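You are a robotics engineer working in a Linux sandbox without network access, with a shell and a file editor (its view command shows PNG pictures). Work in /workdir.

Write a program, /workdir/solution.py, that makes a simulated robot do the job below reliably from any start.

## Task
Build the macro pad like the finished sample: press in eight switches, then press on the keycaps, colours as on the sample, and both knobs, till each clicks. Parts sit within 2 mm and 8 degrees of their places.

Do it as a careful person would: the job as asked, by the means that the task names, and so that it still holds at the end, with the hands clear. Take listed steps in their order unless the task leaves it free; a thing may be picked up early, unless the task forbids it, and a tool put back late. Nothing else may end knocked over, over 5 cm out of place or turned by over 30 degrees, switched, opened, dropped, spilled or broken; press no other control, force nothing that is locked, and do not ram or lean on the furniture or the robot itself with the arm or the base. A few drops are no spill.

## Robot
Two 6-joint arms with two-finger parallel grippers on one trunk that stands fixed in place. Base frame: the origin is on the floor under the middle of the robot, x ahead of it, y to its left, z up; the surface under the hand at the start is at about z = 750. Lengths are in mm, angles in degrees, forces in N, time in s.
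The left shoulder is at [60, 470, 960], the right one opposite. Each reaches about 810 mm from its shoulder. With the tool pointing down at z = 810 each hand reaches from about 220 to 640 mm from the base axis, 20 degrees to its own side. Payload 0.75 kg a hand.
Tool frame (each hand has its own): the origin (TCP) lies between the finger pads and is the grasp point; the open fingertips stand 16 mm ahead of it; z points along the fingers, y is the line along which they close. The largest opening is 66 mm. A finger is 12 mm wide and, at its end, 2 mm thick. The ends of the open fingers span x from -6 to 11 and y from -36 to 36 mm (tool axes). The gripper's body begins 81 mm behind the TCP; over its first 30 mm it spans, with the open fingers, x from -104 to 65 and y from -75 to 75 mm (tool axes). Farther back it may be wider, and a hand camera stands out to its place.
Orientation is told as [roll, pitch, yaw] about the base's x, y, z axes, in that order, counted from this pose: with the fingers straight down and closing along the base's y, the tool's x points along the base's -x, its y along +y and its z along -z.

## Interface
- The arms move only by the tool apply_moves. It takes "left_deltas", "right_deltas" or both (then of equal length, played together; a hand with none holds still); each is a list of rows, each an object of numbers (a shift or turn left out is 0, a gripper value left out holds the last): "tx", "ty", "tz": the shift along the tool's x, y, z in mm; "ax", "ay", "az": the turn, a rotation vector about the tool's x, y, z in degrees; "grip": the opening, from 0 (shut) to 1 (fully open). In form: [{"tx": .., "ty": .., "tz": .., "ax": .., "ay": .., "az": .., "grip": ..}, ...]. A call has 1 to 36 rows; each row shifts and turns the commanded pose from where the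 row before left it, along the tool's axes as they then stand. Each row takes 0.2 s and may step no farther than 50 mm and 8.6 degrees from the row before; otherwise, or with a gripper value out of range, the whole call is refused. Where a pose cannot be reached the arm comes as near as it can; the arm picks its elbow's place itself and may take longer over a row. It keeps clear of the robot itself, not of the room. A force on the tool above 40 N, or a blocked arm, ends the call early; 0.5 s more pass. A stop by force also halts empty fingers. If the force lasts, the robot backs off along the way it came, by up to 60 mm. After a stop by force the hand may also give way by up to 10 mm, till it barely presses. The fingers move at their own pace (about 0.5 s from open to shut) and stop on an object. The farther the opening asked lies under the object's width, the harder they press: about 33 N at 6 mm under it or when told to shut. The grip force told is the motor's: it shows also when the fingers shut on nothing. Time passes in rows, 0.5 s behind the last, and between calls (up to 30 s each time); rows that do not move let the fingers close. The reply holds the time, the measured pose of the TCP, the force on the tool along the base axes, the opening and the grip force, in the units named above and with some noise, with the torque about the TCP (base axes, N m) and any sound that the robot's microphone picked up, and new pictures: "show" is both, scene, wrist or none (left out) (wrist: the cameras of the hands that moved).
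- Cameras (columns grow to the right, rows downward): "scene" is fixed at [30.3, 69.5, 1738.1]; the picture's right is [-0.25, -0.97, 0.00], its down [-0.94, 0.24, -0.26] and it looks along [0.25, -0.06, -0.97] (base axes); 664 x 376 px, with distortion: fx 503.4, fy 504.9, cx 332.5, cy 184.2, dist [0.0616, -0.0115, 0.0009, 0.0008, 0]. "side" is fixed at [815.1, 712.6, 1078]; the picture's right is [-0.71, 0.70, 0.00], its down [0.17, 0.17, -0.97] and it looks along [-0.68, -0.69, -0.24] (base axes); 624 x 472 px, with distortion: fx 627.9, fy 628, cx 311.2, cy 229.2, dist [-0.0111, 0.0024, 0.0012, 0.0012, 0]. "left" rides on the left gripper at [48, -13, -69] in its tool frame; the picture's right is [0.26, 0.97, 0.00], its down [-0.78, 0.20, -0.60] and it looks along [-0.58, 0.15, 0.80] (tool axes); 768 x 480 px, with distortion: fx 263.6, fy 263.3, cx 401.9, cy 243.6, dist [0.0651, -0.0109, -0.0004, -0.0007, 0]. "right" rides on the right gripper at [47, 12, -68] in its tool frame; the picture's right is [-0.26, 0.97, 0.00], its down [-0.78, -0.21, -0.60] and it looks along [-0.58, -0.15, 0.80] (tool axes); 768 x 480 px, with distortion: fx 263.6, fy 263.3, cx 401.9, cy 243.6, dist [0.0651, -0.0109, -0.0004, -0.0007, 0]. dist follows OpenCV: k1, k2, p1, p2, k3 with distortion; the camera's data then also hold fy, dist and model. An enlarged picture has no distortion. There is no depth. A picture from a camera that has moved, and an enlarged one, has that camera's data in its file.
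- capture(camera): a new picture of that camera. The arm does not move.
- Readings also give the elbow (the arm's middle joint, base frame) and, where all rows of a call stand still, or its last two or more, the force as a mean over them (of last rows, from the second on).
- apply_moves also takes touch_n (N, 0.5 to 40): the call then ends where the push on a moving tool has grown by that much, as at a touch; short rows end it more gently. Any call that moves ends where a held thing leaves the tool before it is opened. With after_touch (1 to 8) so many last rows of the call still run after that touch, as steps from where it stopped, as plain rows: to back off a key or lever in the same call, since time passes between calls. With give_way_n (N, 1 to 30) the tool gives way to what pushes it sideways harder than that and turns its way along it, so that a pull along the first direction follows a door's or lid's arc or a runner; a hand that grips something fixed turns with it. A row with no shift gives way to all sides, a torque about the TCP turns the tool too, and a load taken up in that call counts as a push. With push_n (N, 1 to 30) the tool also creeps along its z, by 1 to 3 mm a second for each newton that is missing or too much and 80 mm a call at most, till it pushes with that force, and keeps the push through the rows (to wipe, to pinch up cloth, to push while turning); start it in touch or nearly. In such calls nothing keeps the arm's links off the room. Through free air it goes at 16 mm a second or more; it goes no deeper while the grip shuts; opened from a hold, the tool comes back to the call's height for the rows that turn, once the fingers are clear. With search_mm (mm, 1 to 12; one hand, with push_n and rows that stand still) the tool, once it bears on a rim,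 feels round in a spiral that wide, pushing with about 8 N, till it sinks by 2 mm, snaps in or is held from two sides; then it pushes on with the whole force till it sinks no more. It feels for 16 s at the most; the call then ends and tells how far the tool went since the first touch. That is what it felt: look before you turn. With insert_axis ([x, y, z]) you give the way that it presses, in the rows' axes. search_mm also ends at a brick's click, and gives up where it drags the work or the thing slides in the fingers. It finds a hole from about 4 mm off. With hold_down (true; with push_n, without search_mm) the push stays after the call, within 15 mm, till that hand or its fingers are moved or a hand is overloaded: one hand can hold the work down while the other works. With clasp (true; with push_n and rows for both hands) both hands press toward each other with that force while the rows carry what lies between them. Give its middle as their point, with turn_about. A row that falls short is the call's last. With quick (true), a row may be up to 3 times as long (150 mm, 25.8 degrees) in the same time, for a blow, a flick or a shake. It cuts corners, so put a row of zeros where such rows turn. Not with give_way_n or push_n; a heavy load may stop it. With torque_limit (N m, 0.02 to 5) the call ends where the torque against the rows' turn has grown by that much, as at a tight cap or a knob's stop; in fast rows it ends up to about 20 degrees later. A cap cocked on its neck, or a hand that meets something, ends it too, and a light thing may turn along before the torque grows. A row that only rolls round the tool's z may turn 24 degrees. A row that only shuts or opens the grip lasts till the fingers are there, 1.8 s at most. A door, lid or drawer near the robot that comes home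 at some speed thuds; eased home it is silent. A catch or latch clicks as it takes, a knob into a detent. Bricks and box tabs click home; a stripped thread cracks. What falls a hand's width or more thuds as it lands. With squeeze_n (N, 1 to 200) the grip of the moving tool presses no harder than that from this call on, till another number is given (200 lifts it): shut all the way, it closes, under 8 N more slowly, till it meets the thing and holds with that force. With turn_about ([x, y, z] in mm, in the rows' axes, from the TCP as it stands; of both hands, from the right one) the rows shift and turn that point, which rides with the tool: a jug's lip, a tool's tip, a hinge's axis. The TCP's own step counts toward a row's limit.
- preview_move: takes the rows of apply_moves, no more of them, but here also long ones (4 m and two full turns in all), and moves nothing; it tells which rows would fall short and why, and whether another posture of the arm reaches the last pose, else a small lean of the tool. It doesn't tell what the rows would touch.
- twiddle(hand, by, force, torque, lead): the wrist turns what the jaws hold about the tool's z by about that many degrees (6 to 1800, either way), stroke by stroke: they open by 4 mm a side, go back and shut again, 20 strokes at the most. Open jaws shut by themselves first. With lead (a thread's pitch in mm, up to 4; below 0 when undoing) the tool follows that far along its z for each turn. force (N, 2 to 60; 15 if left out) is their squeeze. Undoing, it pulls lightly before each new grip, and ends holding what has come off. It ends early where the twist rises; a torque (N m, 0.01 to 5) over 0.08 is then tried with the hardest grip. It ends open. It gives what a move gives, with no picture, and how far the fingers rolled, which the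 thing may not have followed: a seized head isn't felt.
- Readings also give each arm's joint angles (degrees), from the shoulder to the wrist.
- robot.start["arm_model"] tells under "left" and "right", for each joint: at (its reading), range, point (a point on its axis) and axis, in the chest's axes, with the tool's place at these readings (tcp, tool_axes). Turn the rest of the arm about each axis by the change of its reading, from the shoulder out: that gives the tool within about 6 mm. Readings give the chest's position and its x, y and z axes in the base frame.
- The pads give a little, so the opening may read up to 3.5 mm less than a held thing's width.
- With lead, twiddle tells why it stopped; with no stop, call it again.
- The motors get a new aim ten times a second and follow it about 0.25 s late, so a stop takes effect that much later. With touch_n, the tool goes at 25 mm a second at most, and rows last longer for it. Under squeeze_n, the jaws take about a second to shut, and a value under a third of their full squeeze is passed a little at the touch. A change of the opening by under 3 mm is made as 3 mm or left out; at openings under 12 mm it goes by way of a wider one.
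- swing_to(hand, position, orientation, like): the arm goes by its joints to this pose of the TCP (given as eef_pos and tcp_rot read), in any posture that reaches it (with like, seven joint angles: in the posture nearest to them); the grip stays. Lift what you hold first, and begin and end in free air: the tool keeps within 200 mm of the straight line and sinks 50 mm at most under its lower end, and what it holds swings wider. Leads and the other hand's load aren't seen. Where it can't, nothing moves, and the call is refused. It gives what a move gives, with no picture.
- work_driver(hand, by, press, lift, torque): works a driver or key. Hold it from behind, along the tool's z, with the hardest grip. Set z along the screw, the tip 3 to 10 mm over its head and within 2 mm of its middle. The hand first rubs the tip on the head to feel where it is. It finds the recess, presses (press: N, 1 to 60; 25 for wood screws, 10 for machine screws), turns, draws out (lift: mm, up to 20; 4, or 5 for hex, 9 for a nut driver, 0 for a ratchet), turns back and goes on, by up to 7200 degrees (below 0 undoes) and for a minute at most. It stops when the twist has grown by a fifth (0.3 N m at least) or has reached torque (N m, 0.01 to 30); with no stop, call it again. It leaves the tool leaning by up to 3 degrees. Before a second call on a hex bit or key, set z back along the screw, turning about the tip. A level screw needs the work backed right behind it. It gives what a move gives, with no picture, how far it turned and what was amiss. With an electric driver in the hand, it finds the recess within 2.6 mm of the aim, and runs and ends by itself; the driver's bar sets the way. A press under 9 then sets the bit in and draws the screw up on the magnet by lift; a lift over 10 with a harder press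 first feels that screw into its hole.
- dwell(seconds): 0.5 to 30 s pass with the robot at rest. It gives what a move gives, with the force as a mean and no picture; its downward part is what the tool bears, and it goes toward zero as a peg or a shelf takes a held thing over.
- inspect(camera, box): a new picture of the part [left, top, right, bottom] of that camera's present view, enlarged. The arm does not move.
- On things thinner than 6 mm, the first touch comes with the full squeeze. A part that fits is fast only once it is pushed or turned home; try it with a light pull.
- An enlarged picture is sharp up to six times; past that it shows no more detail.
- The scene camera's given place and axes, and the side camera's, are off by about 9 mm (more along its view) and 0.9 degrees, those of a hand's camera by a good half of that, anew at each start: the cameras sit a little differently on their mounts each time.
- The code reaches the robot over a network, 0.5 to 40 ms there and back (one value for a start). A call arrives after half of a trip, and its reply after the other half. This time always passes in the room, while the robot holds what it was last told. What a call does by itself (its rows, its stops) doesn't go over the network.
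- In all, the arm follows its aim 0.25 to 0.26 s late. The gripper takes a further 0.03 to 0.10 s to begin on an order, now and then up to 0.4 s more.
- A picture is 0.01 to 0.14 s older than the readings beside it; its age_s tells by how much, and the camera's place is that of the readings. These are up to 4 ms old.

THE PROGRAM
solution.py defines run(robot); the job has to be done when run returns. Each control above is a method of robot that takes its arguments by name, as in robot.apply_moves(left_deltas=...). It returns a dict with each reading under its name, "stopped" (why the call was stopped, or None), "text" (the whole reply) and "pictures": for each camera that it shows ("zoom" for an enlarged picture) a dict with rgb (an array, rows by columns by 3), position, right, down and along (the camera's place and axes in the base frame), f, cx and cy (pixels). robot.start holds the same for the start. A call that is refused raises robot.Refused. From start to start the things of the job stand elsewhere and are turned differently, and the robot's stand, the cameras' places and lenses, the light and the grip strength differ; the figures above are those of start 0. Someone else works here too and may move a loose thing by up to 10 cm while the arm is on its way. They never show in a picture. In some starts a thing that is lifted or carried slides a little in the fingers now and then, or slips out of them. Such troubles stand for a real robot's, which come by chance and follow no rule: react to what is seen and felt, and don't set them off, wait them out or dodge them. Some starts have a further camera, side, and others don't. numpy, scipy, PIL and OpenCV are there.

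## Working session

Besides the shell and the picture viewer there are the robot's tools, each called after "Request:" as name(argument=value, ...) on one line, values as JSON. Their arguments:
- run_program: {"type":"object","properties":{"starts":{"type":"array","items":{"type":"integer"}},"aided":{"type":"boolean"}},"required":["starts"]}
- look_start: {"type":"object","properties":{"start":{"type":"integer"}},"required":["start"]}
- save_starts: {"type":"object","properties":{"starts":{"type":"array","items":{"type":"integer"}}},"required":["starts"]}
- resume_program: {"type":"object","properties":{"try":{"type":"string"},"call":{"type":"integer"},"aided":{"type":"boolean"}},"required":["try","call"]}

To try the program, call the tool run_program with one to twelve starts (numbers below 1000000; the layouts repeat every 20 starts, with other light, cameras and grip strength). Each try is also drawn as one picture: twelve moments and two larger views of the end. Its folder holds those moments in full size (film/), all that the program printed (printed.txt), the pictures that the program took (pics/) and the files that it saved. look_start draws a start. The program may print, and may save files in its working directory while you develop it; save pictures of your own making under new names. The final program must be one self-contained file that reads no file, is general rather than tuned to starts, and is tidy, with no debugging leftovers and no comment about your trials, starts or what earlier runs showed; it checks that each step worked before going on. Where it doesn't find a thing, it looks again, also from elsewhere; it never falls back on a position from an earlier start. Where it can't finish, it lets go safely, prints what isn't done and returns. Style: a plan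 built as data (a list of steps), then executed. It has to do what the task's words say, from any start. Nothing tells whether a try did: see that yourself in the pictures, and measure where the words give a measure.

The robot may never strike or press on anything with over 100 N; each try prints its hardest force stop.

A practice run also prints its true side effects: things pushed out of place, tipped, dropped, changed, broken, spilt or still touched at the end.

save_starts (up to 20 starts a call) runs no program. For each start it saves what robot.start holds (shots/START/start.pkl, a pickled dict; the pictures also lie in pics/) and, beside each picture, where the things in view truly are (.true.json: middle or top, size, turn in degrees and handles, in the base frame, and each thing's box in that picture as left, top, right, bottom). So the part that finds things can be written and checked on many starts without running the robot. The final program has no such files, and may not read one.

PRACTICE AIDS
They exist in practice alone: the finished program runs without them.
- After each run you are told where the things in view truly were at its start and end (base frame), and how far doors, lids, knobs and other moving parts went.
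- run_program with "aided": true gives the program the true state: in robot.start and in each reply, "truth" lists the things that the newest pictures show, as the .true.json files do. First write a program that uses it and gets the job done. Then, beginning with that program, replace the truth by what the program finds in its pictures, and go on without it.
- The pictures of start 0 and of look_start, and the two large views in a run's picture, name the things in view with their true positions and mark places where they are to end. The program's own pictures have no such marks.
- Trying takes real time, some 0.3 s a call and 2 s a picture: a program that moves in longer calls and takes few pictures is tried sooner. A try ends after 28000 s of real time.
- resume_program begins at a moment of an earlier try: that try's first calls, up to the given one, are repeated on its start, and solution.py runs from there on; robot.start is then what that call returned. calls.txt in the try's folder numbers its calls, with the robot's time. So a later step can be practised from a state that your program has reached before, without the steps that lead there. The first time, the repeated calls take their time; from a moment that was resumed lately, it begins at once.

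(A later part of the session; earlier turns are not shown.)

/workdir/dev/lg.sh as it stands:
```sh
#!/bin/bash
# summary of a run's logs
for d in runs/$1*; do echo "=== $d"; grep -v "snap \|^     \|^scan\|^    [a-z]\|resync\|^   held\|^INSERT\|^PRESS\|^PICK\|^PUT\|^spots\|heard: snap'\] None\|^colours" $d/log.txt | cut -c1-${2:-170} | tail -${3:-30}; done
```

Request:
run_program(starts=[41,43,45,46,48,49,50,52,53,54])

```text
start 41: the program ran to its end; ended at 1252 s after 1013 calls; force stops 0; side effects: pad switch is still touched; picture: runs/031_start41/film.png
truly, at the start (base frame, mm): macro pad case middle [505.0, 42.0, 765.0], turned -92.0 degrees; key switch middle [609.0, 232.0, 758.0], turned -176.0 degrees; red blank keycap middle [468.0, -247.0, 755.0], turned -120.0 degrees; key switch middle [596.0, -28.0, 758.0], turned -116.0 degrees; white blank keycap middle [474.0, -291.0, 755.0], turned 139.0 degrees; key switch middle [422.0, 10.0, 758.0], turned -102.0 degrees; teal blank keycap middle [420.0, -297.0, 755.0], turned 58.0 degrees; key switch middle [332.0, 64.0, 758.0], turned -79.0 degrees; yellow blank keycap middle [414.0, 69.0, 755.0], turned -178.0 degrees; key switch middle [604.0, 112.0, 758.0], turned -44.0 degrees; teal blank keycap middle [395.0, -191.0, 760.0], turned 143.0 degrees; key switch middle [375.0, -83.0, 763.0], turned 36.0 degrees; yellow blank keycap middle [376.0, 156.0, 755.0], turned 47.0 degrees; key switch middle [484.0, 322.0, 758.0], turned 123.0 degrees; white blank keycap middle [385.0, 7.0, 755.0], turned 132.0 degrees; key switch middle [345.0, 105.0, 758.0], turned 170.0 degrees
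truly, at the end (base frame, mm): macro pad case middle [487.0, 56.0, 765.0], turned -94.0 degrees; key switch middle [459.0, 46.0, 771.0], turned 86.0 degrees; red blank keycap middle [468.0, -247.0, 755.0], turned -120.0 degrees; key switch middle [511.0, 43.0, 806.0], turned -95.0 degrees; white blank keycap middle [474.0, -291.0, 755.0], turned 139.0 degrees; key switch middle [514.0, 61.0, 771.0], turned 86.0 degrees; teal blank keycap middle [420.0, -297.0, 755.0], turned 58.0 degrees; key switch middle [460.0, 65.0, 771.0], turned -5.0 degrees; yellow blank keycap middle [414.0, 69.0, 755.0], turned -178.0 degrees; key switch middle [515.0, 80.0, 771.0], turned -95.0 degrees; teal blank keycap middle [395.0, -191.0, 760.0], turned 143.0 degrees; key switch middle [517.0, 99.0, 771.0], turned -4.0 degrees; yellow blank keycap middle [376.0, 156.0, 755.0], turned 47.0 degrees; key switch middle [463.0, 103.0, 771.0], turned -94.0 degrees; white blank keycap middle [385.0, 7.0, 755.0], turned 132.0 degrees; key switch middle [462.0, 84.0, 771.0], turned 176.0 degrees

start 43: the program ran to its end; ended at 866 s after 697 calls; force stops 0; side effects: none; picture: runs/031_start43/film.png
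truly, at the start (base frame, mm): macro pad case middle [501.0, 86.0, 765.0], turned -90.0 degrees; key switch middle [335.0, 306.0, 758.0], turned 154.0 degrees; red blank keycap middle [410.0, 102.0, 755.0], turned -34.0 degrees; key switch middle [408.0, 211.0, 758.0], turned 156.0 degrees; white blank keycap middle [338.0, 32.0, 755.0], turned -14.0 degrees; key switch middle [489.0, -8.0, 758.0], turned 93.0 degrees; teal blank keycap middle [338.0, -192.0, 760.0], turned -178.0 degrees; key switch middle [359.0, -131.0, 763.0], turned 68.0 degrees; yellow blank keycap middle [396.0, 262.0, 755.0], turned 142.0 degrees; key switch middle [396.0, 52.0, 758.0], turned 72.0 degrees; teal blank keycap middle [385.0, -238.0, 760.0], turned 55.0 degrees; key switch middle [520.0, 367.0, 758.0], turned 3.0 degrees; yellow blank keycap middle [444.0, -196.0, 755.0], turned 72.0 degrees; key switch middle [354.0, 249.0, 758.0], turned 102.0 degrees; white blank keycap middle [410.0, -32.0, 755.0], turned 95.0 degrees; key switch middle [658.0, 197.0, 758.0], turned -30.0 degrees
truly, at the end (base frame, mm): macro pad case middle [497.0, 89.0, 765.0], turned -90.0 degrees; key switch middle [470.0, 77.0, 771.0], turned -89.0 degrees; red blank keycap middle [470.0, 77.0, 779.0], turned 2.0 degrees; key switch middle [470.0, 115.0, 771.0], turned -179.0 degrees; white blank keycap middle [470.0, 96.0, 779.0], turned -89.0 degrees; key switch middle [524.0, 97.0, 771.0], turned 90.0 degrees; teal blank keycap middle [524.0, 97.0, 779.0], turned -89.0 degrees; key switch middle [524.0, 116.0, 771.0], turned -89.0 degrees; yellow blank keycap middle [470.0, 115.0, 779.0], turned -178.0 degrees; key switch middle [524.0, 135.0, 771.0], turned 90.0 degrees; teal blank keycap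 middle [470.0, 134.0, 779.0], turned -179.0 degrees; key switch middle [470.0, 134.0, 771.0], turned 1.0 degrees; yellow blank keycap middle [524.0, 77.0, 779.0], turned 91.0 degrees; key switch middle [470.0, 96.0, 771.0], turned -180.0 degrees; white blank keycap middle [524.0, 116.0, 779.0], turned 90.0 degrees; key switch middle [524.0, 77.0, 771.0], turned -89.0 degrees

start 45: the program ran to its end; ended at 926 s after 783 calls; force stops 0; side effects: none; picture: runs/031_start45/film.png
truly, at the start (base frame, mm): macro pad case middle [445.0, 230.0, 765.0], turned -90.0 degrees; key switch middle [416.0, 572.0, 758.0], turned 148.0 degrees; red blank keycap middle [380.0, 10.0, 760.0], turned -14.0 degrees; key switch middle [516.0, 331.0, 758.0], turned -71.0 degrees; white blank keycap middle [417.0, -45.0, 755.0], turned -10.0 degrees; key switch middle [599.0, 435.0, 758.0], turned 114.0 degrees; teal blank keycap middle [327.0, 245.0, 755.0], turned 1.0 degrees; key switch middle [378.0, 327.0, 758.0], turned -135.0 degrees; yellow blank keycap middle [336.0, 84.0, 760.0], turned 47.0 degrees; key switch middle [555.0, 389.0, 758.0], turned 147.0 degrees; teal blank keycap middle [387.0, -95.0, 755.0], turned -168.0 degrees; key switch middle [359.0, 489.0, 758.0], turned -128.0 degrees; yellow blank keycap middle [267.0, 2.0, 755.0], turned -174.0 degrees; key switch middle [325.0, 309.0, 758.0], turned 24.0 degrees; white blank keycap middle [322.0, 2.0, 760.0], turned -126.0 degrees; key switch middle [543.0, 499.0, 758.0], turned -32.0 degrees
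truly, at the end (base frame, mm): macro pad case middle [442.0, 232.0, 765.0], turned -90.0 degrees; key switch middle [469.0, 239.0, 771.0], turned -180.0 degrees; red blank keycap middle [470.0, 277.0, 779.0], turned -89.0 degrees; key switch middle [415.0, 258.0, 771.0], turned 0.0 degrees; white blank keycap middle [469.0, 258.0, 779.0], turned 0.0 degrees; key switch middle [415.0, 239.0, 771.0], turned 90.0 degrees; teal blank keycap middle [416.0, 277.0, 779.0], turned 90.0 degrees; key switch middle [415.0, 220.0, 771.0], turned -90.0 degrees; yellow blank keycap middle [469.0, 220.0, 779.0], turned 90.0 degrees; key switch middle [416.0, 277.0, 771.0], turned 179.0 degrees; teal blank keycap middle [469.0, 239.0, 779.0], turned 2.0 degrees; key switch middle [469.0, 258.0, 771.0], turned -90.0 degrees; yellow blank keycap middle [415.0, 258.0, 779.0], turned -90.0 degrees; key switch middle [470.0, 277.0, 771.0], turned 90.0 degrees; white blank keycap middle [415.0, 239.0, 779.0], turned -90.0 degrees; key switch middle [469.0, 220.0, 771.0], turned 0.0 degrees

start 46: the program ran to its end; ended at 1350 s after 1100 calls; force stops 0; side effects: none; picture: runs/031_start46/film.png
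truly, at the start (base frame, mm): macro pad case middle [391.0, 165.0, 765.0], turned -172.0 degrees; key switch middle [321.0, 353.0, 758.0], turned 98.0 degrees; red blank keycap middle [360.0, -19.0, 760.0], turned 34.0 degrees; key switch middle [298.0, 298.0, 758.0], turned -22.0 degrees; white blank keycap middle [360.0, 71.0, 760.0], turned 149.0 degrees; key switch middle [597.0, 379.0, 758.0], turned -141.0 degrees; teal blank keycap middle [423.0, -120.0, 755.0], turned -127.0 degrees; key switch middle [330.0, 455.0, 758.0], turned 61.0 degrees; yellow blank keycap middle [504.0, 216.0, 755.0], turned 122.0 degrees; key switch middle [387.0, 561.0, 758.0], turned 162.0 degrees; teal blank keycap middle [329.0, -148.0, 755.0], turned -61.0 degrees; key switch middle [512.0, 135.0, 758.0], turned -80.0 degrees; yellow blank keycap middle [322.0, -81.0, 760.0], turned 116.0 degrees; key switch middle [482.0, 277.0, 758.0], turned -135.0 degrees; white blank keycap middle [328.0, 254.0, 755.0], turned -175.0 degrees; key switch middle [418.0, 259.0, 758.0], turned -35.0 degrees
truly, at the end (base frame, mm): macro pad case middle [412.0, 149.0, 765.0], turned -149.0 degrees; key switch middle [465.0, 148.0, 771.0], turned 121.0 degrees; red blank keycap middle [465.0, 148.0, 779.0], turned 30.0 degrees; key switch middle [449.0, 139.0, 771.0], turned 31.0 degrees; white blank keycap middle [336.0, 36.0, 763.0], turned -92.0 degrees; key switch middle [404.0, 175.0, 771.0], turned -149.0 degrees; teal blank keycap middle [437.0, 195.0, 779.0], turned -150.0 degrees; key switch middle [315.0, -5.0, 763.0], turned -1.0 degrees; yellow blank keycap middle [421.0, 185.0, 779.0], turned 121.0 degrees; key switch middle [421.0, 185.0, 771.0], turned 121.0 degrees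; teal blank keycap middle [329.0, -148.0, 755.0], turned -61.0 degrees; key switch middle [416.0, 119.0, 771.0], turned -59.0 degrees; yellow blank keycap middle [321.0, -78.0, 760.0], turned 118.0 degrees; key switch middle [388.0, 165.0, 771.0], turned -149.0 degrees; white blank keycap middle [404.0, 175.0, 779.0], turned -149.0 degrees; key switch middle [437.0, 195.0, 771.0], turned -60.0 degrees

start 48: the program ran to its end; ended at 1014 s after 792 calls; force stops 0; side effects: none; picture: runs/031_start48/film.png
truly, at the start (base frame, mm): macro pad case middle [397.0, 84.0, 765.0], turned -88.0 degrees; key switch middle [307.0, 150.0, 758.0], turned 17.0 degrees; red blank keycap middle [294.0, 67.0, 755.0], turned -83.0 degrees; key switch middle [479.0, 266.0, 758.0], turned 94.0 degrees; white blank keycap middle [255.0, -249.0, 755.0], turned 30.0 degrees; key switch middle [225.0, 356.0, 758.0], turned 178.0 degrees; teal blank keycap middle [237.0, -27.0, 758.0], turned 139.0 degrees; key switch middle [410.0, 364.0, 758.0], turned -103.0 degrees; yellow blank keycap middle [362.0, -202.0, 755.0], turned -97.0 degrees; key switch middle [478.0, 35.0, 758.0], turned 177.0 degrees; teal blank keycap middle [321.0, -241.0, 755.0], turned 50.0 degrees; key switch middle [271.0, 298.0, 758.0], turned 37.0 degrees; yellow blank keycap middle [265.0, -152.0, 760.0], turned -117.0 degrees; key switch middle [248.0, 191.0, 758.0], turned -90.0 degrees; white blank keycap middle [537.0, 165.0, 755.0], turned -26.0 degrees; key switch middle [444.0, 182.0, 758.0], turned 70.0 degrees
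truly, at the end (base frame, mm): macro pad case middle [391.0, 91.0, 765.0], turned -89.0 degrees; key switch middle [363.0, 135.0, 771.0], turned 91.0 degrees; red blank keycap middle [364.0, 78.0, 779.0], turned -178.0 degrees; key switch middle [363.0, 116.0, 771.0], turned 91.0 degrees; white blank keycap middle [417.0, 117.0, 779.0], turned 91.0 degrees; key switch middle [418.0, 98.0, 771.0], turned 91.0 degrees; teal blank keycap middle [418.0, 98.0, 779.0], turned -178.0 degrees; key switch middle [364.0, 78.0, 771.0], turned -89.0 degrees; yellow blank keycap middle [418.0, 79.0, 779.0], turned 91.0 degrees; key switch middle [418.0, 79.0, 771.0], turned -89.0 degrees; teal blank keycap middle [363.0, 135.0, 779.0], turned -179.0 degrees; key switch middle [417.0, 136.0, 771.0], turned 91.0 degrees; yellow blank keycap middle [363.0, 116.0, 779.0], turned 1.0 degrees; key switch middle [417.0, 117.0, 771.0], turned 1.0 degrees; white blank keycap middle [364.0, 97.0, 779.0], turned 1.0 degrees; key switch middle [364.0, 97.0, 771.0], turned 91.0 degrees

start 49: the program ran to its end; ended at 787 s after 639 calls; force stops 0; side effects: none; picture: runs/031_start49/film.png
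truly, at the start (base frame, mm): macro pad case middle [430.0, 76.0, 765.0], turned 89.0 degrees; key switch middle [521.0, 121.0, 758.0], turned 150.0 degrees; red blank keycap middle [412.0, -245.0, 755.0], turned 178.0 degrees; key switch middle [371.0, -14.0, 758.0], turned 143.0 degrees; white blank keycap middle [363.0, -256.0, 755.0], turned -91.0 degrees; key switch middle [345.0, 141.0, 758.0], turned 118.0 degrees; teal blank keycap middle [306.0, 44.0, 755.0], turned 160.0 degrees; key switch middle [352.0, 43.0, 758.0], turned 118.0 degrees; yellow blank keycap middle [291.0, 117.0, 755.0], turned -5.0 degrees; key switch middle [395.0, 415.0, 758.0], turned -104.0 degrees; teal blank keycap middle [342.0, -217.0, 760.0], turned -11.0 degrees; key switch middle [342.0, 191.0, 758.0], turned 94.0 degrees; yellow blank keycap middle [332.0, 101.0, 755.0], turned 20.0 degrees; key switch middle [667.0, 303.0, 758.0], turned -73.0 degrees; white blank keycap middle [301.0, -4.0, 755.0], turned -1.0 degrees; key switch middle [542.0, 238.0, 758.0], turned 124.0 degrees
truly, at the end (base frame, mm): macro pad case middle [426.0, 79.0, 765.0], turned 90.0 degrees; key switch middle [399.0, 72.0, 771.0], turned 90.0 degrees; red blank keycap middle [399.0, 34.0, 779.0], turned -88.0 degrees; key switch middle [399.0, 53.0, 771.0], turned 90.0 degrees; white blank keycap middle [399.0, 53.0, 779.0], turned 91.0 degrees; key switch middle [453.0, 34.0, 771.0], turned 0.0 degrees; teal blank keycap middle [453.0, 34.0, 779.0], turned 180.0 degrees; key switch middle [453.0, 53.0, 771.0], turned 180.0 degrees; yellow blank keycap middle [399.0, 91.0, 779.0], turned 0.0 degrees; key switch middle [399.0, 34.0, 771.0], turned -90.0 degrees; teal blank keycap middle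 [399.0, 72.0, 779.0], turned -180.0 degrees; key switch middle [453.0, 91.0, 771.0], turned -180.0 degrees; yellow blank keycap middle [453.0, 53.0, 779.0], turned -90.0 degrees; key switch middle [399.0, 91.0, 771.0], turned 0.0 degrees; white blank keycap middle [453.0, 72.0, 779.0], turned 91.0 degrees; key switch middle [453.0, 72.0, 771.0], turned 1.0 degrees

start 50: the program ran to its end; ended at 838 s after 701 calls; force stops 0; side effects: none; picture: runs/031_start50/film.png
truly, at the start (base frame, mm): macro pad case middle [379.0, 10.0, 765.0], turned 10.0 degrees; key switch middle [536.0, 117.0, 758.0], turned 157.0 degrees; red blank keycap middle [352.0, -236.0, 755.0], turned -4.0 degrees; key switch middle [230.0, 20.0, 758.0], turned 46.0 degrees; white blank keycap middle [302.0, -305.0, 755.0], turned 166.0 degrees; key switch middle [295.0, -88.0, 763.0], turned -137.0 degrees; teal blank keycap middle [346.0, -291.0, 755.0], turned 16.0 degrees; key switch middle [475.0, 192.0, 758.0], turned 108.0 degrees; yellow blank keycap middle [245.0, -200.0, 760.0], turned 112.0 degrees; key switch middle [296.0, 208.0, 758.0], turned 81.0 degrees; teal blank keycap middle [240.0, -43.0, 755.0], turned -26.0 degrees; key switch middle [471.0, 131.0, 758.0], turned -37.0 degrees; yellow blank keycap middle [287.0, -256.0, 760.0], turned 171.0 degrees; key switch middle [276.0, 14.0, 758.0], turned 46.0 degrees; white blank keycap middle [249.0, 88.0, 755.0], turned 130.0 degrees; key switch middle [316.0, 105.0, 758.0], turned -167.0 degrees
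truly, at the end (base frame, mm): macro pad case middle [378.0, 11.0, 765.0], turned 11.0 degrees; key switch middle [385.0, 40.0, 771.0], turned -170.0 degrees; red blank keycap middle [395.0, -13.0, 779.0], turned -80.0 degrees; key switch middle [376.0, -16.0, 771.0], turned -80.0 degrees; white blank keycap middle [376.0, -16.0, 779.0], turned -170.0 degrees; key switch middle [357.0, -20.0, 771.0], turned -169.0 degrees; teal blank keycap middle [339.0, -23.0, 779.0], turned 10.0 degrees; key switch middle [347.0, 33.0, 771.0], turned 100.0 degrees; yellow blank keycap middle [385.0, 40.0, 779.0], turned 101.0 degrees; key switch middle [366.0, 37.0, 771.0], turned 101.0 degrees; teal blank keycap middle [366.0, 37.0, 779.0], turned 11.0 degrees; key switch middle [329.0, 30.0, 771.0], turned -80.0 degrees; yellow blank keycap middle [357.0, -20.0, 779.0], turned -168.0 degrees; key switch middle [339.0, -23.0, 771.0], turned 101.0 degrees; white blank keycap middle [347.0, 33.0, 779.0], turned 102.0 degrees; key switch middle [395.0, -13.0, 771.0], turned -170.0 degrees

start 52: the program ran to its end; ended at 157 s after 154 calls; force stops 0; side effects: none; picture: runs/031_start52/film.png
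truly, at the start (base frame, mm): macro pad case middle [318.0, 114.0, 765.0], turned 40.0 degrees; key switch middle [293.0, 242.0, 758.0], turned -72.0 degrees; red blank keycap middle [424.0, 157.0, 755.0], turned -173.0 degrees; key switch middle [290.0, 345.0, 758.0], turned 13.0 degrees; white blank keycap middle [253.0, -125.0, 760.0], turned -132.0 degrees; key switch middle [447.0, 101.0, 758.0], turned 117.0 degrees; teal blank keycap middle [289.0, -80.0, 760.0], turned -13.0 degrees; key switch middle [539.0, 224.0, 758.0], turned -119.0 degrees; yellow blank keycap middle [426.0, 60.0, 755.0], turned -159.0 degrees; key switch middle [473.0, 232.0, 758.0], turned 54.0 degrees; teal blank keycap middle [339.0, -202.0, 755.0], turned 115.0 degrees; key switch middle [264.0, 409.0, 758.0], turned 70.0 degrees; yellow blank keycap middle [226.0, -221.0, 755.0], turned 79.0 degrees; key switch middle [409.0, 219.0, 758.0], turned 73.0 degrees; white blank keycap middle [331.0, -87.0, 759.0], turned -87.0 degrees; key switch middle [307.0, 417.0, 758.0], turned -140.0 degrees
truly, at the end (base frame, mm): macro pad case middle [318.0, 114.0, 765.0], turned 40.0 degrees; key switch middle [293.0, 242.0, 758.0], turned -72.0 degrees; red blank keycap middle [424.0, 157.0, 755.0], turned -173.0 degrees; key switch middle [290.0, 345.0, 758.0], turned 13.0 degrees; white blank keycap middle [253.0, -125.0, 760.0], turned -132.0 degrees; key switch middle [447.0, 101.0, 758.0], turned 117.0 degrees; teal blank keycap middle [289.0, -80.0, 760.0], turned -13.0 degrees; key switch middle [539.0, 224.0, 758.0], turned -119.0 degrees; yellow blank keycap middle [426.0, 60.0, 755.0], turned -159.0 degrees; key switch middle [473.0, 232.0, 758.0], turned 54.0 degrees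; teal blank keycap middle [339.0, -202.0, 755.0], turned 115.0 degrees; key switch middle [264.0, 409.0, 758.0], turned 70.0 degrees; yellow blank keycap middle [226.0, -221.0, 755.0], turned 79.0 degrees; key switch middle [409.0, 219.0, 758.0], turned 73.0 degrees; white blank keycap middle [331.0, -87.0, 759.0], turned -87.0 degrees; key switch middle [307.0, 417.0, 758.0], turned -140.0 degrees

start 53: the program ran to its end; ended at 1051 s after 852 calls; force stops 0; side effects: none; picture: runs/031_start53/film.png
truly, at the start (base frame, mm): macro pad case middle [462.0, 51.0, 765.0], turned -86.0 degrees; key switch middle [379.0, 140.0, 758.0], turned 69.0 degrees; red blank keycap middle [357.0, 14.0, 755.0], turned -11.0 degrees; key switch middle [347.0, 385.0, 758.0], turned 81.0 degrees; white blank keycap middle [339.0, 122.0, 755.0], turned -107.0 degrees; key switch middle [576.0, 194.0, 758.0], turned -117.0 degrees; teal blank keycap middle [334.0, -195.0, 760.0], turned -176.0 degrees; key switch middle [327.0, 333.0, 758.0], turned 179.0 degrees; yellow blank keycap middle [366.0, 54.0, 755.0], turned -104.0 degrees; key switch middle [464.0, 170.0, 758.0], turned 33.0 degrees; teal blank keycap middle [369.0, -122.0, 760.0], turned -71.0 degrees; key switch middle [555.0, 274.0, 758.0], turned -91.0 degrees; yellow blank keycap middle [274.0, 15.0, 755.0], turned 52.0 degrees; key switch middle [417.0, 370.0, 758.0], turned 106.0 degrees; white blank keycap middle [319.0, 36.0, 755.0], turned -154.0 degrees; key switch middle [278.0, 97.0, 758.0], turned 87.0 degrees
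truly, at the end (base frame, mm): macro pad case middle [458.0, 57.0, 765.0], turned -88.0 degrees; key switch middle [430.0, 63.0, 771.0], turned -88.0 degrees; red blank keycap middle [431.0, 44.0, 779.0], turned 2.0 degrees; key switch middle [484.0, 84.0, 771.0], turned -178.0 degrees; white blank keycap middle [484.0, 84.0, 779.0], turned 2.0 degrees; key switch middle [485.0, 46.0, 771.0], turned -178.0 degrees; teal blank keycap middle [484.0, 65.0, 779.0], turned 2.0 degrees; key switch middle [484.0, 65.0, 771.0], turned -88.0 degrees; yellow blank keycap middle [430.0, 82.0, 779.0], turned -178.0 degrees; key switch middle [429.0, 101.0, 771.0], turned 2.0 degrees; teal blank keycap middle [429.0, 101.0, 779.0], turned -177.0 degrees; key switch middle [431.0, 44.0, 771.0], turned -88.0 degrees; yellow blank keycap middle [485.0, 46.0, 779.0], turned 93.0 degrees; key switch middle [483.0, 103.0, 771.0], turned -178.0 degrees; white blank keycap middle [430.0, 63.0, 779.0], turned -87.0 degrees; key switch middle [430.0, 82.0, 771.0], turned 92.0 degrees

start 54: the program ran to its end; ended at 910 s after 772 calls; force stops 3, the hardest at 45 N; side effects: none; picture: runs/031_start54/film.png
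truly, at the start (base frame, mm): macro pad case middle [417.0, 91.0, 765.0], turned -90.0 degrees; key switch middle [482.0, 187.0, 758.0], turned -102.0 degrees; red blank keycap middle [318.0, -115.0, 759.0], turned -57.0 degrees; key switch middle [313.0, 208.0, 758.0], turned -106.0 degrees; white blank keycap middle [275.0, 51.0, 755.0], turned -49.0 degrees; key switch middle [309.0, 303.0, 758.0], turned 58.0 degrees; teal blank keycap middle [363.0, -198.0, 755.0], turned -52.0 degrees; key switch middle [256.0, 239.0, 758.0], turned 58.0 degrees; yellow blank keycap middle [228.0, -70.0, 760.0], turned 17.0 degrees; key switch middle [474.0, 293.0, 758.0], turned -106.0 degrees; teal blank keycap middle [311.0, -225.0, 760.0], turned -108.0 degrees; key switch middle [305.0, 369.0, 758.0], turned 130.0 degrees; yellow blank keycap middle [277.0, -82.0, 760.0], turned 98.0 degrees; key switch middle [315.0, 146.0, 758.0], turned 18.0 degrees; white blank keycap middle [317.0, -9.0, 755.0], turned 133.0 degrees; key switch middle [559.0, 147.0, 759.0], turned -44.0 degrees
truly, at the end (base frame, mm): macro pad case middle [508.0, 160.0, 765.0], turned -72.0 degrees; key switch middle [469.0, 194.0, 771.0], turned -73.0 degrees; red blank keycap middle [318.0, -115.0, 759.0], turned -57.0 degrees; key switch middle [532.0, 175.0, 771.0], turned -162.0 degrees; white blank keycap middle [275.0, 51.0, 755.0], turned -49.0 degrees; key switch middle [526.0, 193.0, 771.0], turned 109.0 degrees; teal blank keycap middle [363.0, -198.0, 755.0], turned -52.0 degrees; key switch middle [487.0, 140.0, 771.0], turned 108.0 degrees; yellow blank keycap middle [228.0, -70.0, 760.0], turned 17.0 degrees; key switch middle [475.0, 176.0, 771.0], turned -162.0 degrees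; teal blank keycap middle [311.0, -225.0, 760.0], turned -108.0 degrees; key switch middle [520.0, 211.0, 771.0], turned -162.0 degrees; yellow blank keycap middle [277.0, -82.0, 760.0], turned 98.0 degrees; key switch middle [517.0, 145.0, 776.0], turned -61.0 degrees; white blank keycap middle [317.0, -9.0, 755.0], turned 133.0 degrees; key switch middle [538.0, 157.0, 771.0], turned -162.0 degrees
```

```bash
cd /workdir; dev/lg.sh 031 170 32
```

```text
=== runs/031_start41
calibrated left t 22.2 n 8 misfit 4.2 [ 0.02  0.05 -0.11 -1.72 -0.01 -0.25 -1.89 -3.77 -6.05  0.01  0.33 -0.11]
calibrated right t 51.8 n 8 misfit 2.3 [-0.01  0.22 -0.42 -0.72 -2.52  2.9  -2.39 -1.87 -2.01  0.25 -0.47  0.3 ]
pads {'case': '[513.8  44.1 768. ] yaw -92 tilt 0', 'sample': '[ 512.  -143.6  768. ] yaw -90 tilt 0'} frame [ 3.86  0.75  0.    0.    0.   -0.45]
search done t 118.2 lacking []
press home switch 4: the part doesn't sit in switch 4
RECOVER t 295.1 call 259 [(array([489.,  37., 817.]), 20.5), (array([ 270., -469., 1006.]), 66.0)]
press home switch 4: the part doesn't go into switch 4
RECOVER t 425.8 call 364 [(array([482.,  41., 795.]), 14.3), (array([ 270., -469., 1006.]), 66.0)]
press home switch 7: something is in the left hand's way
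RECOVER t 607.3 call 512 [(array([539.,  58., 794.]), 14.3), (array([ 270., -469., 1006.]), 66.0)]
press home switch 7: switch 7 can't be reached with the part held like this
RECOVER t 635.9 call 537 [(array([534.,  57., 815.]), 14.2), (array([ 270., -469., 1006.]), 66.0)]
press home switch 7: the part doesn't sit in switch 7
RECOVER t 674.1 call 569 [(array([533.,  58., 816.]), 20.5), (array([ 270., -469., 1006.]), 66.0)]
press home switch 7: switch 7 can't be reached with the part held like this
RECOVER t 721.1 call 601 [(array([534.,  62., 809.]), 14.3), (array([ 270., -469., 1006.]), 66.0)]
press home switch 7: something is in the left hand's way
RECOVER t 761.5 call 630 [(array([538.,  57., 795.]), 14.4), (array([ 270., -469., 1006.]), 66.0)]
press home switch 7: the part doesn't go into switch 7
RECOVER t 860.6 call 714 [(array([535.,  61., 799.]), 14.2), (array([ 270., -469., 1006.]), 66.0)]
press home switch 8: the part doesn't sit in switch 8
RECOVER t 990.1 call 809 [(array([529.,  43., 813.]), 20.5), (array([ 268., -469., 1005.]), 66.0)]
press home switch 8: switch 8 can't be reached with the part held like this
RECOVER t 1046.5 call 850 [(array([533.,  43., 817.]), 14.6), (array([ 268., -469., 1005.]), 66.0)]
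press home switch 8: the part doesn't sit in switch 8
RECOVER t 1085.2 call 882 [(array([529.,  42., 819.]), 20.3), (array([ 268., -469., 1005.]), 66.0)]
press home switch 8: the part doesn't go into switch 8
RECOVER t 1225.1 call 990 [(array([522.,  50., 794.]), 14.3), (array([ 268., -469., 1005.]), 66.0)]
press home switch 8: switch 8 can't be reached with the part held like this
RECOVER t 1251.6 call 1013 [(array([520.,  50., 813.]), 14.3), (array([ 268., -469., 1005.]), 66.0)]
CAPPED
END t 1251.6 calls 1013 clicks 7
=== runs/031_start43
calibrated left t 22.2 n 8 misfit 3.1 [-0.01 -0.12  0.11 -0.47  1.57  1.83  2.35 -5.22 -2.5   0.07  0.21 -0.02]
calibrated right t 44.4 n 8 misfit 6.5 [-0.05  0.13 -0.49  3.36 -1.66  2.16  1.5   0.98  2.89  0.54 -0.09 -0.32]
pads {'case': '[497.6  92.3 768. ] yaw -90 tilt 0', 'sample': '[501.9 -89.1 768. ] yaw -89 tilt 0'} frame [1.62 1.66 0.   0.   0.   0.35]
search done t 103.6 lacking []
press home switch 2: the switch isn't where it was seen
RECOVER t 146.6 call 145 [(array([393.,  57., 802.]), 30.0), (array([ 269., -470., 1006.]), 65.9)]
The macro pad is built.
END t 866.4 calls 697 clicks 18
=== runs/031_start45
calibrated left t 19.5 n 8 misfit 1.8 [ 0.01 -0.32 -0.03  0.85 -0.34  2.45  2.74  3.01 -3.72  0.51  0.37 -0.01]
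calibrate the hands: the case and the sample weren't both found
RECOVER t 39.0 call 41 [(array([ 268.,  469., 1004.]), 66.0), (array([482., -54., 979.]), 66.0)]
calibrated left t 60.0 n 8 misfit 2.4 [ 0.01 -0.26 -0.09  0.7  -0.4   2.46  2.58  2.89 -2.52  0.65  0.4   0.03]
calibrated right t 85.5 n 8 misfit 2.3 [  0.01   0.01  -0.12  -1.91   1.07   0.65   1.84   3.38 -11.08   0.36  -0.19   0.15]
pads {'case': '[447.6 226.  768. ] yaw -90 tilt 0', 'sample': '[454.5  50.9 768. ] yaw -90 tilt 0'} frame [ 0.83 -0.94  0.    0.    0.   -0.13]
search done t 173.9 lacking []
The macro pad is built.
END t 926.1 calls 783 clicks 18
=== runs/031_start46
calibrated right t 41.9 n 8 misfit 3.5 [ 0.    0.12 -0.29  0.12  1.83  0.26 -2.    3.1   4.26 -0.46 -0.55 -0.02]
pads {'case': '[387.8 170.4 768. ] yaw -171 tilt 0', 'sample': '[451.   11.3 768. ] yaw -89 tilt 0'} frame [-5.   -1.53  0.    0.    0.   -0.54]
search done t 132.7 lacking []
press home switch 8: the switch isn't where it was seen
RECOVER t 416.4 call 380 [(array([ 269.,  468., 1005.]), 65.9), (array([ 552., -376.,  801.]), 30.0)]
press home switch 8: the switch isn't seen between the fingers
RECOVER t 558.3 call 499 [(array([ 270.,  470., 1003.]), 65.9), (array([ 531., -383.,  764.]), 30.0)]
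press home switch 8: the switch isn't seen between the fingers
RECOVER t 570.1 call 508 [(array([ 270.,  470., 1003.]), 65.9), (array([ 530., -388.,  767.]), 30.0)]
press home cap 6: the fingers didn't close on the cap's sides
RECOVER t 1048.6 call 872 [(array([352.,  80., 769.]), 31.6), (array([ 271., -469., 1003.]), 65.9)]
press home cap 6: the cap isn't where it was seen
RECOVER t 1059.2 call 877 [(array([351.,  83., 796.]), 32.0), (array([ 271., -469., 1003.]), 65.9)]
   !! 1177.7 ['heard: pop'] None [401. 149. 784.]
press home cap 6: the cap isn't where it was seen
RECOVER t 1188.4 call 978 [(array([337.,  44., 801.]), 31.6), (array([ 268., -472., 1002.]), 65.9)]
   !! 1272.0 [] stopped in row 7 (left hand): the held thing left the tool; the commanded pose is now the measured one [376. 122. 785.]
press home cap 6: the left hand was stopped in row 7 (left hand): the held thing left the tool; the commanded pose is now the measured one
RECOVER t 1272.0 call 1055 [(array([429., 153., 828.]), 0.0), (array([ 269., -472., 1003.]), 65.9)]
press home cap 6: the cap isn't where it was seen
RECOVER t 1279.4 call 1060 [(array([431., 144., 821.]), 32.0), (array([ 269., -472., 1003.]), 65.9)]
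press home cap 6: the cap isn't where it was seen
RECOVER t 1288.9 call 1064 [(array([364., 187., 824.]), 32.0), (array([ 269., -472., 1003.]), 65.9)]
press home cap 6: the cap isn't where it was seen
RECOVER t 1296.9 call 1068 [(array([422., 190., 822.]), 32.0), (array([ 269., -472., 1003.]), 65.9)]
press home cap 6: the fingers didn't close on the cap's sides
RECOVER t 1323.2 call 1088 [(array([405., 183., 799.]), 31.2), (array([ 269., -472., 1003.]), 65.9)]
press home cap 6: the cap isn't where it was seen
RECOVER t 1336.0 call 1094 [(array([401., 186., 822.]), 32.0), (array([ 269., -472., 1003.]), 65.9)]
press home cap 6: the cap isn't where it was seen
Not done: press home cap 6; press home cap 7; press home cap 8; press home knob 1; press home knob 2; compare the pad with the sample
END t 1349.5 calls 1100 clicks 13
=== runs/031_start48
calibrated left t 18.9 n 8 misfit 1.9 [-0.   -0.06  0.22 -3.96 -0.72  3.75  1.65 -2.7   9.36  0.22  0.17 -0.28]
calibrated right t 39.4 n 8 misfit 3.2 [-0.   -0.08  0.16  1.68  1.42  0.77  4.61 -1.71 -4.89  0.21  0.32 -0.05]
pads {'case': '[396.8  92.2 768. ] yaw -87 tilt 0', 'sample': '[405.9 -87.4 768. ] yaw -89 tilt 0'} frame [-10.87  -0.37   0.     0.     0.    -0.35]
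search done t 109.2 lacking []
press home switch 8: the part doesn't sit in switch 8
RECOVER t 437.4 call 381 [(array([426.,  86., 818.]), 20.7), (array([ 270., -470., 1004.]), 66.0)]
The macro pad is built.
END t 1013.7 calls 792 clicks 18
=== runs/031_start49
calibrated left t 22.9 n 8 misfit 1.9 [-0.   -0.21 -0.16  1.47  1.28 -0.24 -2.09 -3.55  6.3   0.35 -0.05  0.12]
calibrated right t 42.9 n 8 misfit 3.5 [-0.01  0.23 -0.04 -4.7  -1.68 -2.71 -6.25  1.73  3.63  0.39 -0.27  0.19]
pads {'case': '[436.5  67.4 768. ] yaw 88 tilt 0', 'sample': '[ 456.9 -104.5  768. ] yaw -91 tilt 0'} frame [11.96 -0.32  0.    0.    0.   -0.53]
search done t 104.8 lacking []
The macro pad is built.
END t 787.2 calls 639 clicks 18
=== runs/031_start50
calibrated left t 19.8 n 8 misfit 2.1 [ 0.01  0.15 -0.22  0.45 -0.78 -2.73 -0.1   6.13 -4.97  0.34  0.3  -0.63]
calibrated right t 39.8 n 8 misfit 3.5 [ 0.01  0.05 -0.2   1.58  0.22  0.15  1.42  2.46 12.3  -0.25 -0.19 -0.03]
pads {'case': '[378.8  11.7 768. ] yaw 10 tilt 0', 'sample': '[ 403.  -144.3  768. ] yaw -90 tilt 0'} frame [-3.21  1.32  0.    0.    0.    0.3 ]
search done t 109.0 lacking []
press home switch 8: the part doesn't go into switch 8
RECOVER t 472.6 call 415 [(array([387.,  39., 798.]), 14.4), (array([ 270., -470., 1007.]), 65.9)]
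The macro pad is built.
END t 838.2 calls 701 clicks 18
=== runs/031_start52
calibrated left t 28.2 n 8 misfit 2.1 [ 0.01  0.01 -0.35  0.06 -1.36 -4.27  4.16  0.15 -7.95  0.32  0.22  0.1 ]
calibrate the hands: the case and the sample weren't both found
RECOVER t 48.0 call 51 [(array([ 268.,  469., 1004.]), 66.0), (array([480., -53., 983.]), 66.0)]
calibrated left t 79.6 n 8 misfit 2.0 [ 0.    0.14 -0.44 -0.06 -1.32 -4.25  4.39  0.13 -7.91  0.3   0.13  0.1 ]
calibrate the hands: the case and the sample weren't both found
RECOVER t 100.0 call 101 [(array([ 269.,  471., 1004.]), 65.8), (array([477., -51., 984.]), 66.0)]
calibrated left t 131.6 n 8 misfit 2.3 [ 0.01  0.09 -0.36  0.01 -1.38 -4.4   4.21  0.17 -8.35  0.33  0.22  0.11]
calibrate the hands: the case and the sample weren't both found
Not done: calibrate the hands; read the sample's colours; find the parts; press home switch 1; press home switch 2; press home switch 3; press home switch 4; press home s
END t 156.7 calls 154 clicks 0
=== runs/031_start53
calibrated left t 21.9 n 8 misfit 7.5 [-0.01  0.21 -0.87  2.67 -2.78  3.54  1.83 -1.78 -0.6   0.45 -0.06 -0.19]
calibrated right t 45.0 n 8 misfit 2.5 [-0.   -0.03 -0.35  2.77  0.81 -0.35  1.18  3.89  2.82  0.5   0.1   0.12]
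pads {'case': '[462.5  50.6 768. ] yaw -86 tilt 0', 'sample': '[452.5 -96.3 768. ] yaw -90 tilt 0'} frame [-7.12  3.72  0.    0.    0.    0.71]
search done t 236.8 lacking []
The macro pad is built.
END t 1050.8 calls 852 clicks 18
=== runs/031_start54
RECOVER t 291.2 call 258 [(array([326., 211., 784.]), 30.0), (array([ 269., -471., 1005.]), 65.8)]
press home switch 7: the switch isn't where it was seen
RECOVER t 386.2 call 337 [(array([327., 209., 801.]), 30.0), (array([ 269., -471., 1005.]), 65.8)]
press home switch 8: the part doesn't go into switch 8
RECOVER t 527.4 call 457 [(array([454.,  78., 801.]), 14.4), (array([ 269., -471., 1005.]), 65.8)]
press home switch 8: the part doesn't go into switch 8
RECOVER t 632.1 call 543 [(array([457.,  78., 796.]), 14.6), (array([ 269., -471., 1005.]), 65.8)]
press home switch 8: the part doesn't sit in switch 8
RECOVER t 665.9 call 572 [(array([459.,  79., 808.]), 20.4), (array([ 269., -471., 1005.]), 65.8)]
   !! 696.3 [] stopped in row 7 (left hand): the held thing left the tool; the commanded pose is now the measured one [463.  81. 790.]
press home switch 8: the left hand was stopped in row 7 (left hand): the held thing left the tool; the commanded pose is now the measured one
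RECOVER t 696.3 call 596 [(array([517., 222., 818.]), 0.0), (array([ 269., -471., 1005.]), 65.8)]
   !! 715.2 [] stopped in row 1 (left hand): the force on the tool passed its limit at 45 N (the readings are from after the stop); the commanded pose is now the measured
press home switch 8: the left hand was stopped in row 1 (left hand): the force on the tool passed its limit at 45 N (the readings are from after the stop); the commanded 
RECOVER t 715.2 call 616 [(array([442., 201., 790.]), 14.7), (array([ 269., -471., 1005.]), 65.8)]
   !! 731.1 [] stopped in row 4 (left hand): the force on the tool passed its limit at 45 N (the readings are from after the stop); the commanded pose is now the measured
press home switch 8: the left hand was stopped in row 4 (left hand): the force on the tool passed its limit at 45 N (the readings are from after the stop); the commanded 
RECOVER t 731.1 call 632 [(array([441., 202., 790.]), 27.9), (array([ 269., -471., 1005.]), 65.8)]
   !! 745.4 [] stopped in row 4 (left hand): the force on the tool passed its limit at 44 N (the readings are from after the stop); the commanded pose is now the measured
press home switch 8: the left hand was stopped in row 4 (left hand): the force on the tool passed its limit at 44 N (the readings are from after the stop); the commanded 
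RECOVER t 745.4 call 645 [(array([439., 202., 790.]), 28.6), (array([ 269., -471., 1005.]), 65.8)]
   !! 794.1 ['heard: pop'] None [443. 166. 786.]
FOUND PAD [464.5 167.9 768. ] yaw -79 tilt 0
press home switch 8: something is in the left hand's way
RECOVER t 831.8 call 718 [(array([500., 147., 799.]), 13.4), (array([ 269., -470., 1005.]), 65.8)]
   !! 878.4 [] stopped in row 4 (left hand): the held thing left the tool; the commanded pose is now the measured one [490. 158. 817.]
press home switch 8: the left hand was stopped in row 4 (left hand): the held thing left the tool; the commanded pose is now the measured one
RECOVER t 878.4 call 750 [(array([486., 160., 885.]), 0.0), (array([ 269., -470., 1005.]), 65.8)]
   !! 905.6 [] stopped in row 4 (left hand): the held thing left the tool; the commanded pose is now the measured one [494. 158. 818.]
press home switch 8: the left hand was stopped in row 4 (left hand): the held thing left the tool; the commanded pose is now the measured one
Not done: press home switch 8; press home cap 1; press home cap 2; press home cap 3; press home cap 4; press home cap 5; press home cap 6; press home cap 7; press home ca
END t 909.8 calls 772 clicks 8
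```

```bash
cd /workdir && python3 dev/ins.py switch 031 | cut -c1-250 | sed 's/\[\([^]]*\)\]//g' 
```

```text
031_start41 1 L0.56  (0.42,0.74) 4.09 >3.88 L0.51  (0.03,0.20) 4.48 >4.28 C0.63 t0 z0.4 CLICK
031_start41 2 L0.57  (-0.99,0.16) 4.52 >3.31 C0.68 t0 z0.4 CLICK
031_start41 3 L0.55  (0.17,1.15) 4.87 >3.46 C0.59 t0 z-0.1 CLICK
031_start41 4 L0.52  (-0.68,0.72) 3.91 >2.91 C0.63 t21 z1.7 **4: the part doesn't sit in switch 4
031_start41 4 L0.57  (0.57,1.27) 6.53 >6.20 L0.56  (1.68,2.39) 6.80 >6.69 L0.57  (-0.04,0.46) 5.94 >5.83 L0.56  (1.69,0.43) 5.79 >5.70 L0.
031_start41 4 L0.54  (0.21,0.76) 5.37 >3.98 L0.57  (-0.57,0.07) 3.20 >2.50 C0.71 t0 z0.1 CLICK
031_start41 5 L0.55  (0.20,-0.69) 4.08 >3.58 C0.70 t0 z0.1 CLICK
031_start41 6 L0.53  (0.04,-0.19) 4.00 >3.41 C0.67 t0 z0.5 CLICK
031_start41 7 L0.54  (-0.40,-0.16) 4.97 >4.87 L0.53  **7: something is in the left hand's way
031_start41 7 L0.47  **7: switch 7 can't be reached with the part
031_start41 7 L0.59  (-0.51,-0.31) 2.69 >-0.10 C0.62 t19 z2.7 **7: the part doesn't sit in switch 7
031_start41 7 L0.48  **7: switch 7 can't be reached with the part
031_start41 7 L0.56  **7: something is in the left hand's way
031_start41 7 L0.57  (1.24,0.40) 5.23 >5.01 L0.55  (0.47,-0.25) 5.05 >4.85 L0.59  (-0.28,-0.03) 5.14 >5.03 L0.53  (1.11,1.66) 5.02 >4.82 L0.57 [ 
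031_start41 7 L0.55  (-0.39,-0.80) 3.31 >3.10 C0.71 t0 z-0.2 CLICK
031_start41 8 L0.56  (-0.28,2.06) 3.02 >2.93 C0.68 t24 z1.5 **8: the part doesn't sit in switch 8
031_start41 8 L0.60  **8: switch 8 can't be reached with the part
031_start41 8 L0.57  (-0.80,-0.06) 2.80 >1.79 C0.71 t26 z1.7 **8: the part doesn't sit in switch 8
031_start41 8 L0.59  (1.14,1.29) 5.12 >5.02 L0.60  (0.72,1.10) 5.72 >5.53 L0.55  (0.07,-0.15) 6.11 >6.00 L0.57  (-0.35,0.55) 5.75 >5.27 L0.55 [ 0
031_start41 8 L0.50  **8: switch 8 can't be reached with the part
031_start43 1 L0.59  (0.43,-0.20) 4.75 >4.46 C0.65 t0 z0.3 CLICK
031_start43 2 L0.63  (-0.17,-0.58) 3.49 >2.19 C0.61 t0 z0.8 CLICK
031_start43 3 L0.60  (0.42,0.02) 4.47 >4.37 C0.67 t0 z0.4 CLICK
031_start43 4 L0.57  (-0.35,-1.07) 2.72 >2.52 C0.64 t0 z-0.2 CLICK
031_start43 5 L0.55  (-0.53,0.37) 3.93 >2.34 C0.63 t0 z-0.1 CLICK
031_start43 6 L0.56  (0.00,0.64) 3.91 >3.62 C0.66 t0 z-0.5 CLICK
031_start43 7 L0.55  (-0.34,0.42) 5.10 >4.90 L0.59  (-0.24,-0.55) 4.89 >4.72 L0.60  (-0.75,0.21) 4.78 >4.71 L0.58  (1.44,0.00) 4.59 >4.43 C0
031_start43 8 L0.55  (-0.45,0.39) 3.22 >2.72 C0.69 t0 z0.5 CLICK
031_start45 1 L0.68  (0.40,0.30) 3.37 >3.28 C0.75 t0 z-0.8 CLICK
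031_start45 2 L0.63  (0.75,0.76) 4.38 >4.28 C0.74 t0 z-0.1 CLICK
031_start45 3 L0.66  (-0.61,0.73) 4.86 >4.76 L0.65  (-0.18,0.24) 4.18 >4.18 C0.73 t5 z1.7 CLICK
031_start45 4 L0.66  (0.55,-0.32) 4.03 >3.93 C0.73 t0 z-0.3 CLICK
031_start45 5 L0.66  (-0.16,-1.32) 4.12 >3.92 C0.74 t0 z-0.9 CLICK
031_start45 6 L0.62  (-0.04,0.08) 3.60 >3.50 C0.74 t0 z-0.5 CLICK
031_start45 7 L0.67  (0.05,-0.55) 1.78 >1.27 C0.73 t0 z-0.6 CLICK
031_start45 8 L0.66  (-0.49,0.08) 4.80 >3.49 C0.73 t0 z-1. CLICK
031_start46 1 L0.59  (0.01,-0.27) 2.62 >1.14 C0.59 t0 z0.1 CLICK
031_start46 2 L0.59  (0.71,0.54) 3.26 >2.84 C0.63 t0 z-0.6 CLICK
031_start46 3 L0.60  (0.11,0.91) 5.62 >5.42 L0.58  (-0.18,-0.73) 4.12 >3.81 C0.63 t0 z0.6 CLICK
031_start46 4 L0.60  (0.35,-0.56) 4.39 >4.11 C0.64 t0 z0.3 CLICK
031_start46 5 L0.58  (-0.14,-0.43) 4.21 >3.58 C0.59 t5 z1.6 CLICK
031_start46 6 L0.59  (0.01,-0.86) 3.65 >0.81 C0.64 t0 z0.3 CLICK
031_start46 7 L0.58  (-0.31,0.54) 3.65 >3.08 C0.64 t0 z-0.6 CLICK
031_start46 8 L0.58  (0.24,-0.37) 3.98 >3.78 C0.59 t0 z0. CLICK
031_start48 1 L0.62  (0.05,0.03) 3.40 >1.49 C0.73 t0 z-0.9 CLICK
031_start48 2 L0.66  (1.43,-0.24) 4.64 >4.34 L0.66  (0.05,0.71) 3.76 >3.56 C0.73 t0 z0.2 CLICK
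031_start48 3 L0.66  (-0.05,-0.22) 4.41 >2.69 C0.72 t0 z-0.1 CLICK
031_start48 4 L0.63  (-0.36,-0.38) 3.30 >2.21 C0.73 t0 z-0.2 CLICK
031_start48 5 L0.64  (1.43,1.30) 4.74 >4.64 L0.65  (0.37,0.76) 4.97 >4.76 L0.66  (-1.11,0.06) 3.46 >3.25 C0.73 t0 z-0.9 CLICK
031_start48 6 L0.66  (0.15,-0.10) 3.85 >3.55 C0.73 t0 z-0.5 CLICK
031_start48 7 L0.69  (-0.07,0.45) 3.80 >1.83 C0.74 t0 z-0.3 CLICK
031_start48 8 L0.60  (0.21,-0.72) 3.09 >2.69 C0.78 t18 z1. **8: the part doesn't sit in switch 8
031_start48 8 L0.66  (0.65,-0.31) 3.96 >3.66 C0.72 t0 z-0.4 CLICK
031_start49 1 L0.60  (0.86,0.51) 3.81 >3.63 C0.67 t0 z-0.4 CLICK
031_start49 2 L0.61  (-0.43,0.12) 3.13 >2.53 C0.67 t0 z-0.4 CLICK
031_start49 3 L0.53  (-1.08,-0.83) 4.66 >3.84 C0.73 t0 z-0.6 CLICK
031_start49 4 L0.66  (0.04,-0.42) 3.69 >3.50 C0.68 t0 z-0.4 CLICK
031_start49 5 L0.64  (-0.22,0.43) 3.95 >1.54 C0.73 t0 z-0.3 CLICK
031_start49 6 L0.54  (-0.03,-0.15) 3.56 >1.67 C0.71 t0 z-0.4 CLICK
031_start49 7 L0.56  (0.82,-0.04) 3.70 >3.09 C0.68 t0 z-0.5 CLICK
031_start49 8 L0.65  (-1.36,-0.74) 4.44 >3.47 C0.68 t0 z-0.9 CLICK
031_start50 1 L0.71  (-0.77,0.54) 4.49 >3.59 C0.67 t0 z-0.3 CLICK
031_start50 2 L0.70  (0.27,0.16) 4.73 >4.64 C0.65 t0 z-0.3 CLICK
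031_start50 3 L0.72  (0.62,0.85) 4.29 >4.00 C0.64 t0 z-0.5 CLICK
031_start50 4 L0.72  (0.02,0.61) 4.19 >3.19 C0.67 t0 z-0.4 CLICK
031_start50 5 L0.71  (0.59,-0.15) 4.64 >4.65 C0.73 t5 z1.7 CLICK
031_start50 6 L0.74  (0.09,0.35) 3.44 >2.54 C0.73 t0 z-0.4 CLICK
031_start50 7 L0.74  (-0.30,-1.02) 4.42 >3.91 C0.75 t0 z-0.2 CLICK
031_start50 8 L0.75  (-0.24,0.10) 4.83 >4.83 L0.75  (0.11,-0.89) 4.87 >4.87 L0.74  (0.37,-0.34) 5.07 >4.97 L0.74  (-0.62,-1.13) 4.88 >4.79 L0.74 [ 0
031_start50 8 L0.73  (-0.06,0.76) 3.69 >3.18 C0.77 t0 z-0.3 CLICK
031_start53 1 L0.59  (0.67,0.71) 3.77 >3.25 C0.64 t0 z-0.5 CLICK
031_start53 2 L0.56  (0.41,0.90) 5.04 >4.04 C0.65 t0 z1.2 CLICK
031_start53 3 L0.51  (-0.91,-0.17) 3.93 >1.40 C0.65 t1 z0.5 CLICK
031_start53 4 L0.51  (-0.44,0.18) 3.86 >3.66 C0.63 t1 z-0.1 CLICK
031_start53 5 L0.53  (2.21,1.80) 5.26 >5.32 L0.52  (0.57,-0.05) 5.25 >5.16 L0.50  (-1.29,-0.98) 4.46 >3.42 C0.62 t0 z-0.1 CLICK
031_start53 6 L0.53  (0.46,0.24) 5.57 >5.07 L0.50  (-0.27,-0.07) 4.41 >3.15 C0.59 t0 z0.1 CLICK
031_start53 7 L0.50  (1.30,0.93) 4.60 >4.40 C0.62 t0 z-0.7 CLICK
031_start53 8 L0.51  (-0.96,3.04) 6.19 >6.29 L0.51  (-0.62,0.67) 4.20 >3.87 C0.66 t0 z0.4 CLICK
031_start54 1 L0.62  (0.03,0.31) 4.66 >4.37 C0.70 t0 z0.2 CLICK
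031_start54 2 L0.66  (-0.17,-0.53) 3.18 >2.90 C0.68 t0 z-0.8 CLICK
031_start54 3 L0.61  (4.04,0.90) 5.47 >5.47 L0.64  (-0.14,0.19) 4.10 >3.90 C0.71 t0 z0.3 CLICK
031_start54 4 L0.62  (-0.80,0.11) 4.35 >3.95 C0.74 t0 z-0.6 CLICK
031_start54 5 L0.61  (0.86,-0.33) 5.08 >5.08 L0.60  (0.37,0.62) 3.33 >3.23 C0.71 t0 z-0. CLICK
031_start54 6 L0.64  (0.19,-0.59) 3.97 >2.87 C0.70 t0 z-0.4 CLICK
031_start54 7 L0.67  (-0.49,0.64) 3.62 >3.32 C0.67 t0 z-0.1 CLICK
031_start54 8 L0.61  (0.20,0.02) 6.38 >6.38 L0.63  (0.49,1.81) 5.61 >5.61 L0.62  (1.74,0.27) 7.29 >7.29 L0.62  (-1.31,1.83) 5.90 >5.79 L0.63 [-0.
031_start54 8 L0.45  (-0.72,0.09) 5.26 >5.16 L0.49  (-1.01,2.34) 5.46 >5.30 L0.48  (1.40,1.85) 6.18 >6.19 L0.50  (0.16,1.30) 5.72 >5.72 L0.49 [
031_start54 8 L0.66  (0.31,0.44) 4.45 >4.35 C0.65 t21 z1.5 **8: the part doesn't sit in switch 8
031_start54 8 L0.56  L0.63  (-2.68,6.70) 11.25 >11.22 L0.64  **8: something is in the left hand's way
031_start54 8 L0.33  L0.67  **8: the left hand was stopped in row 4 (lef
031_start54 8 L0.67  **8: the left hand was stopped in row 4 (lef
```

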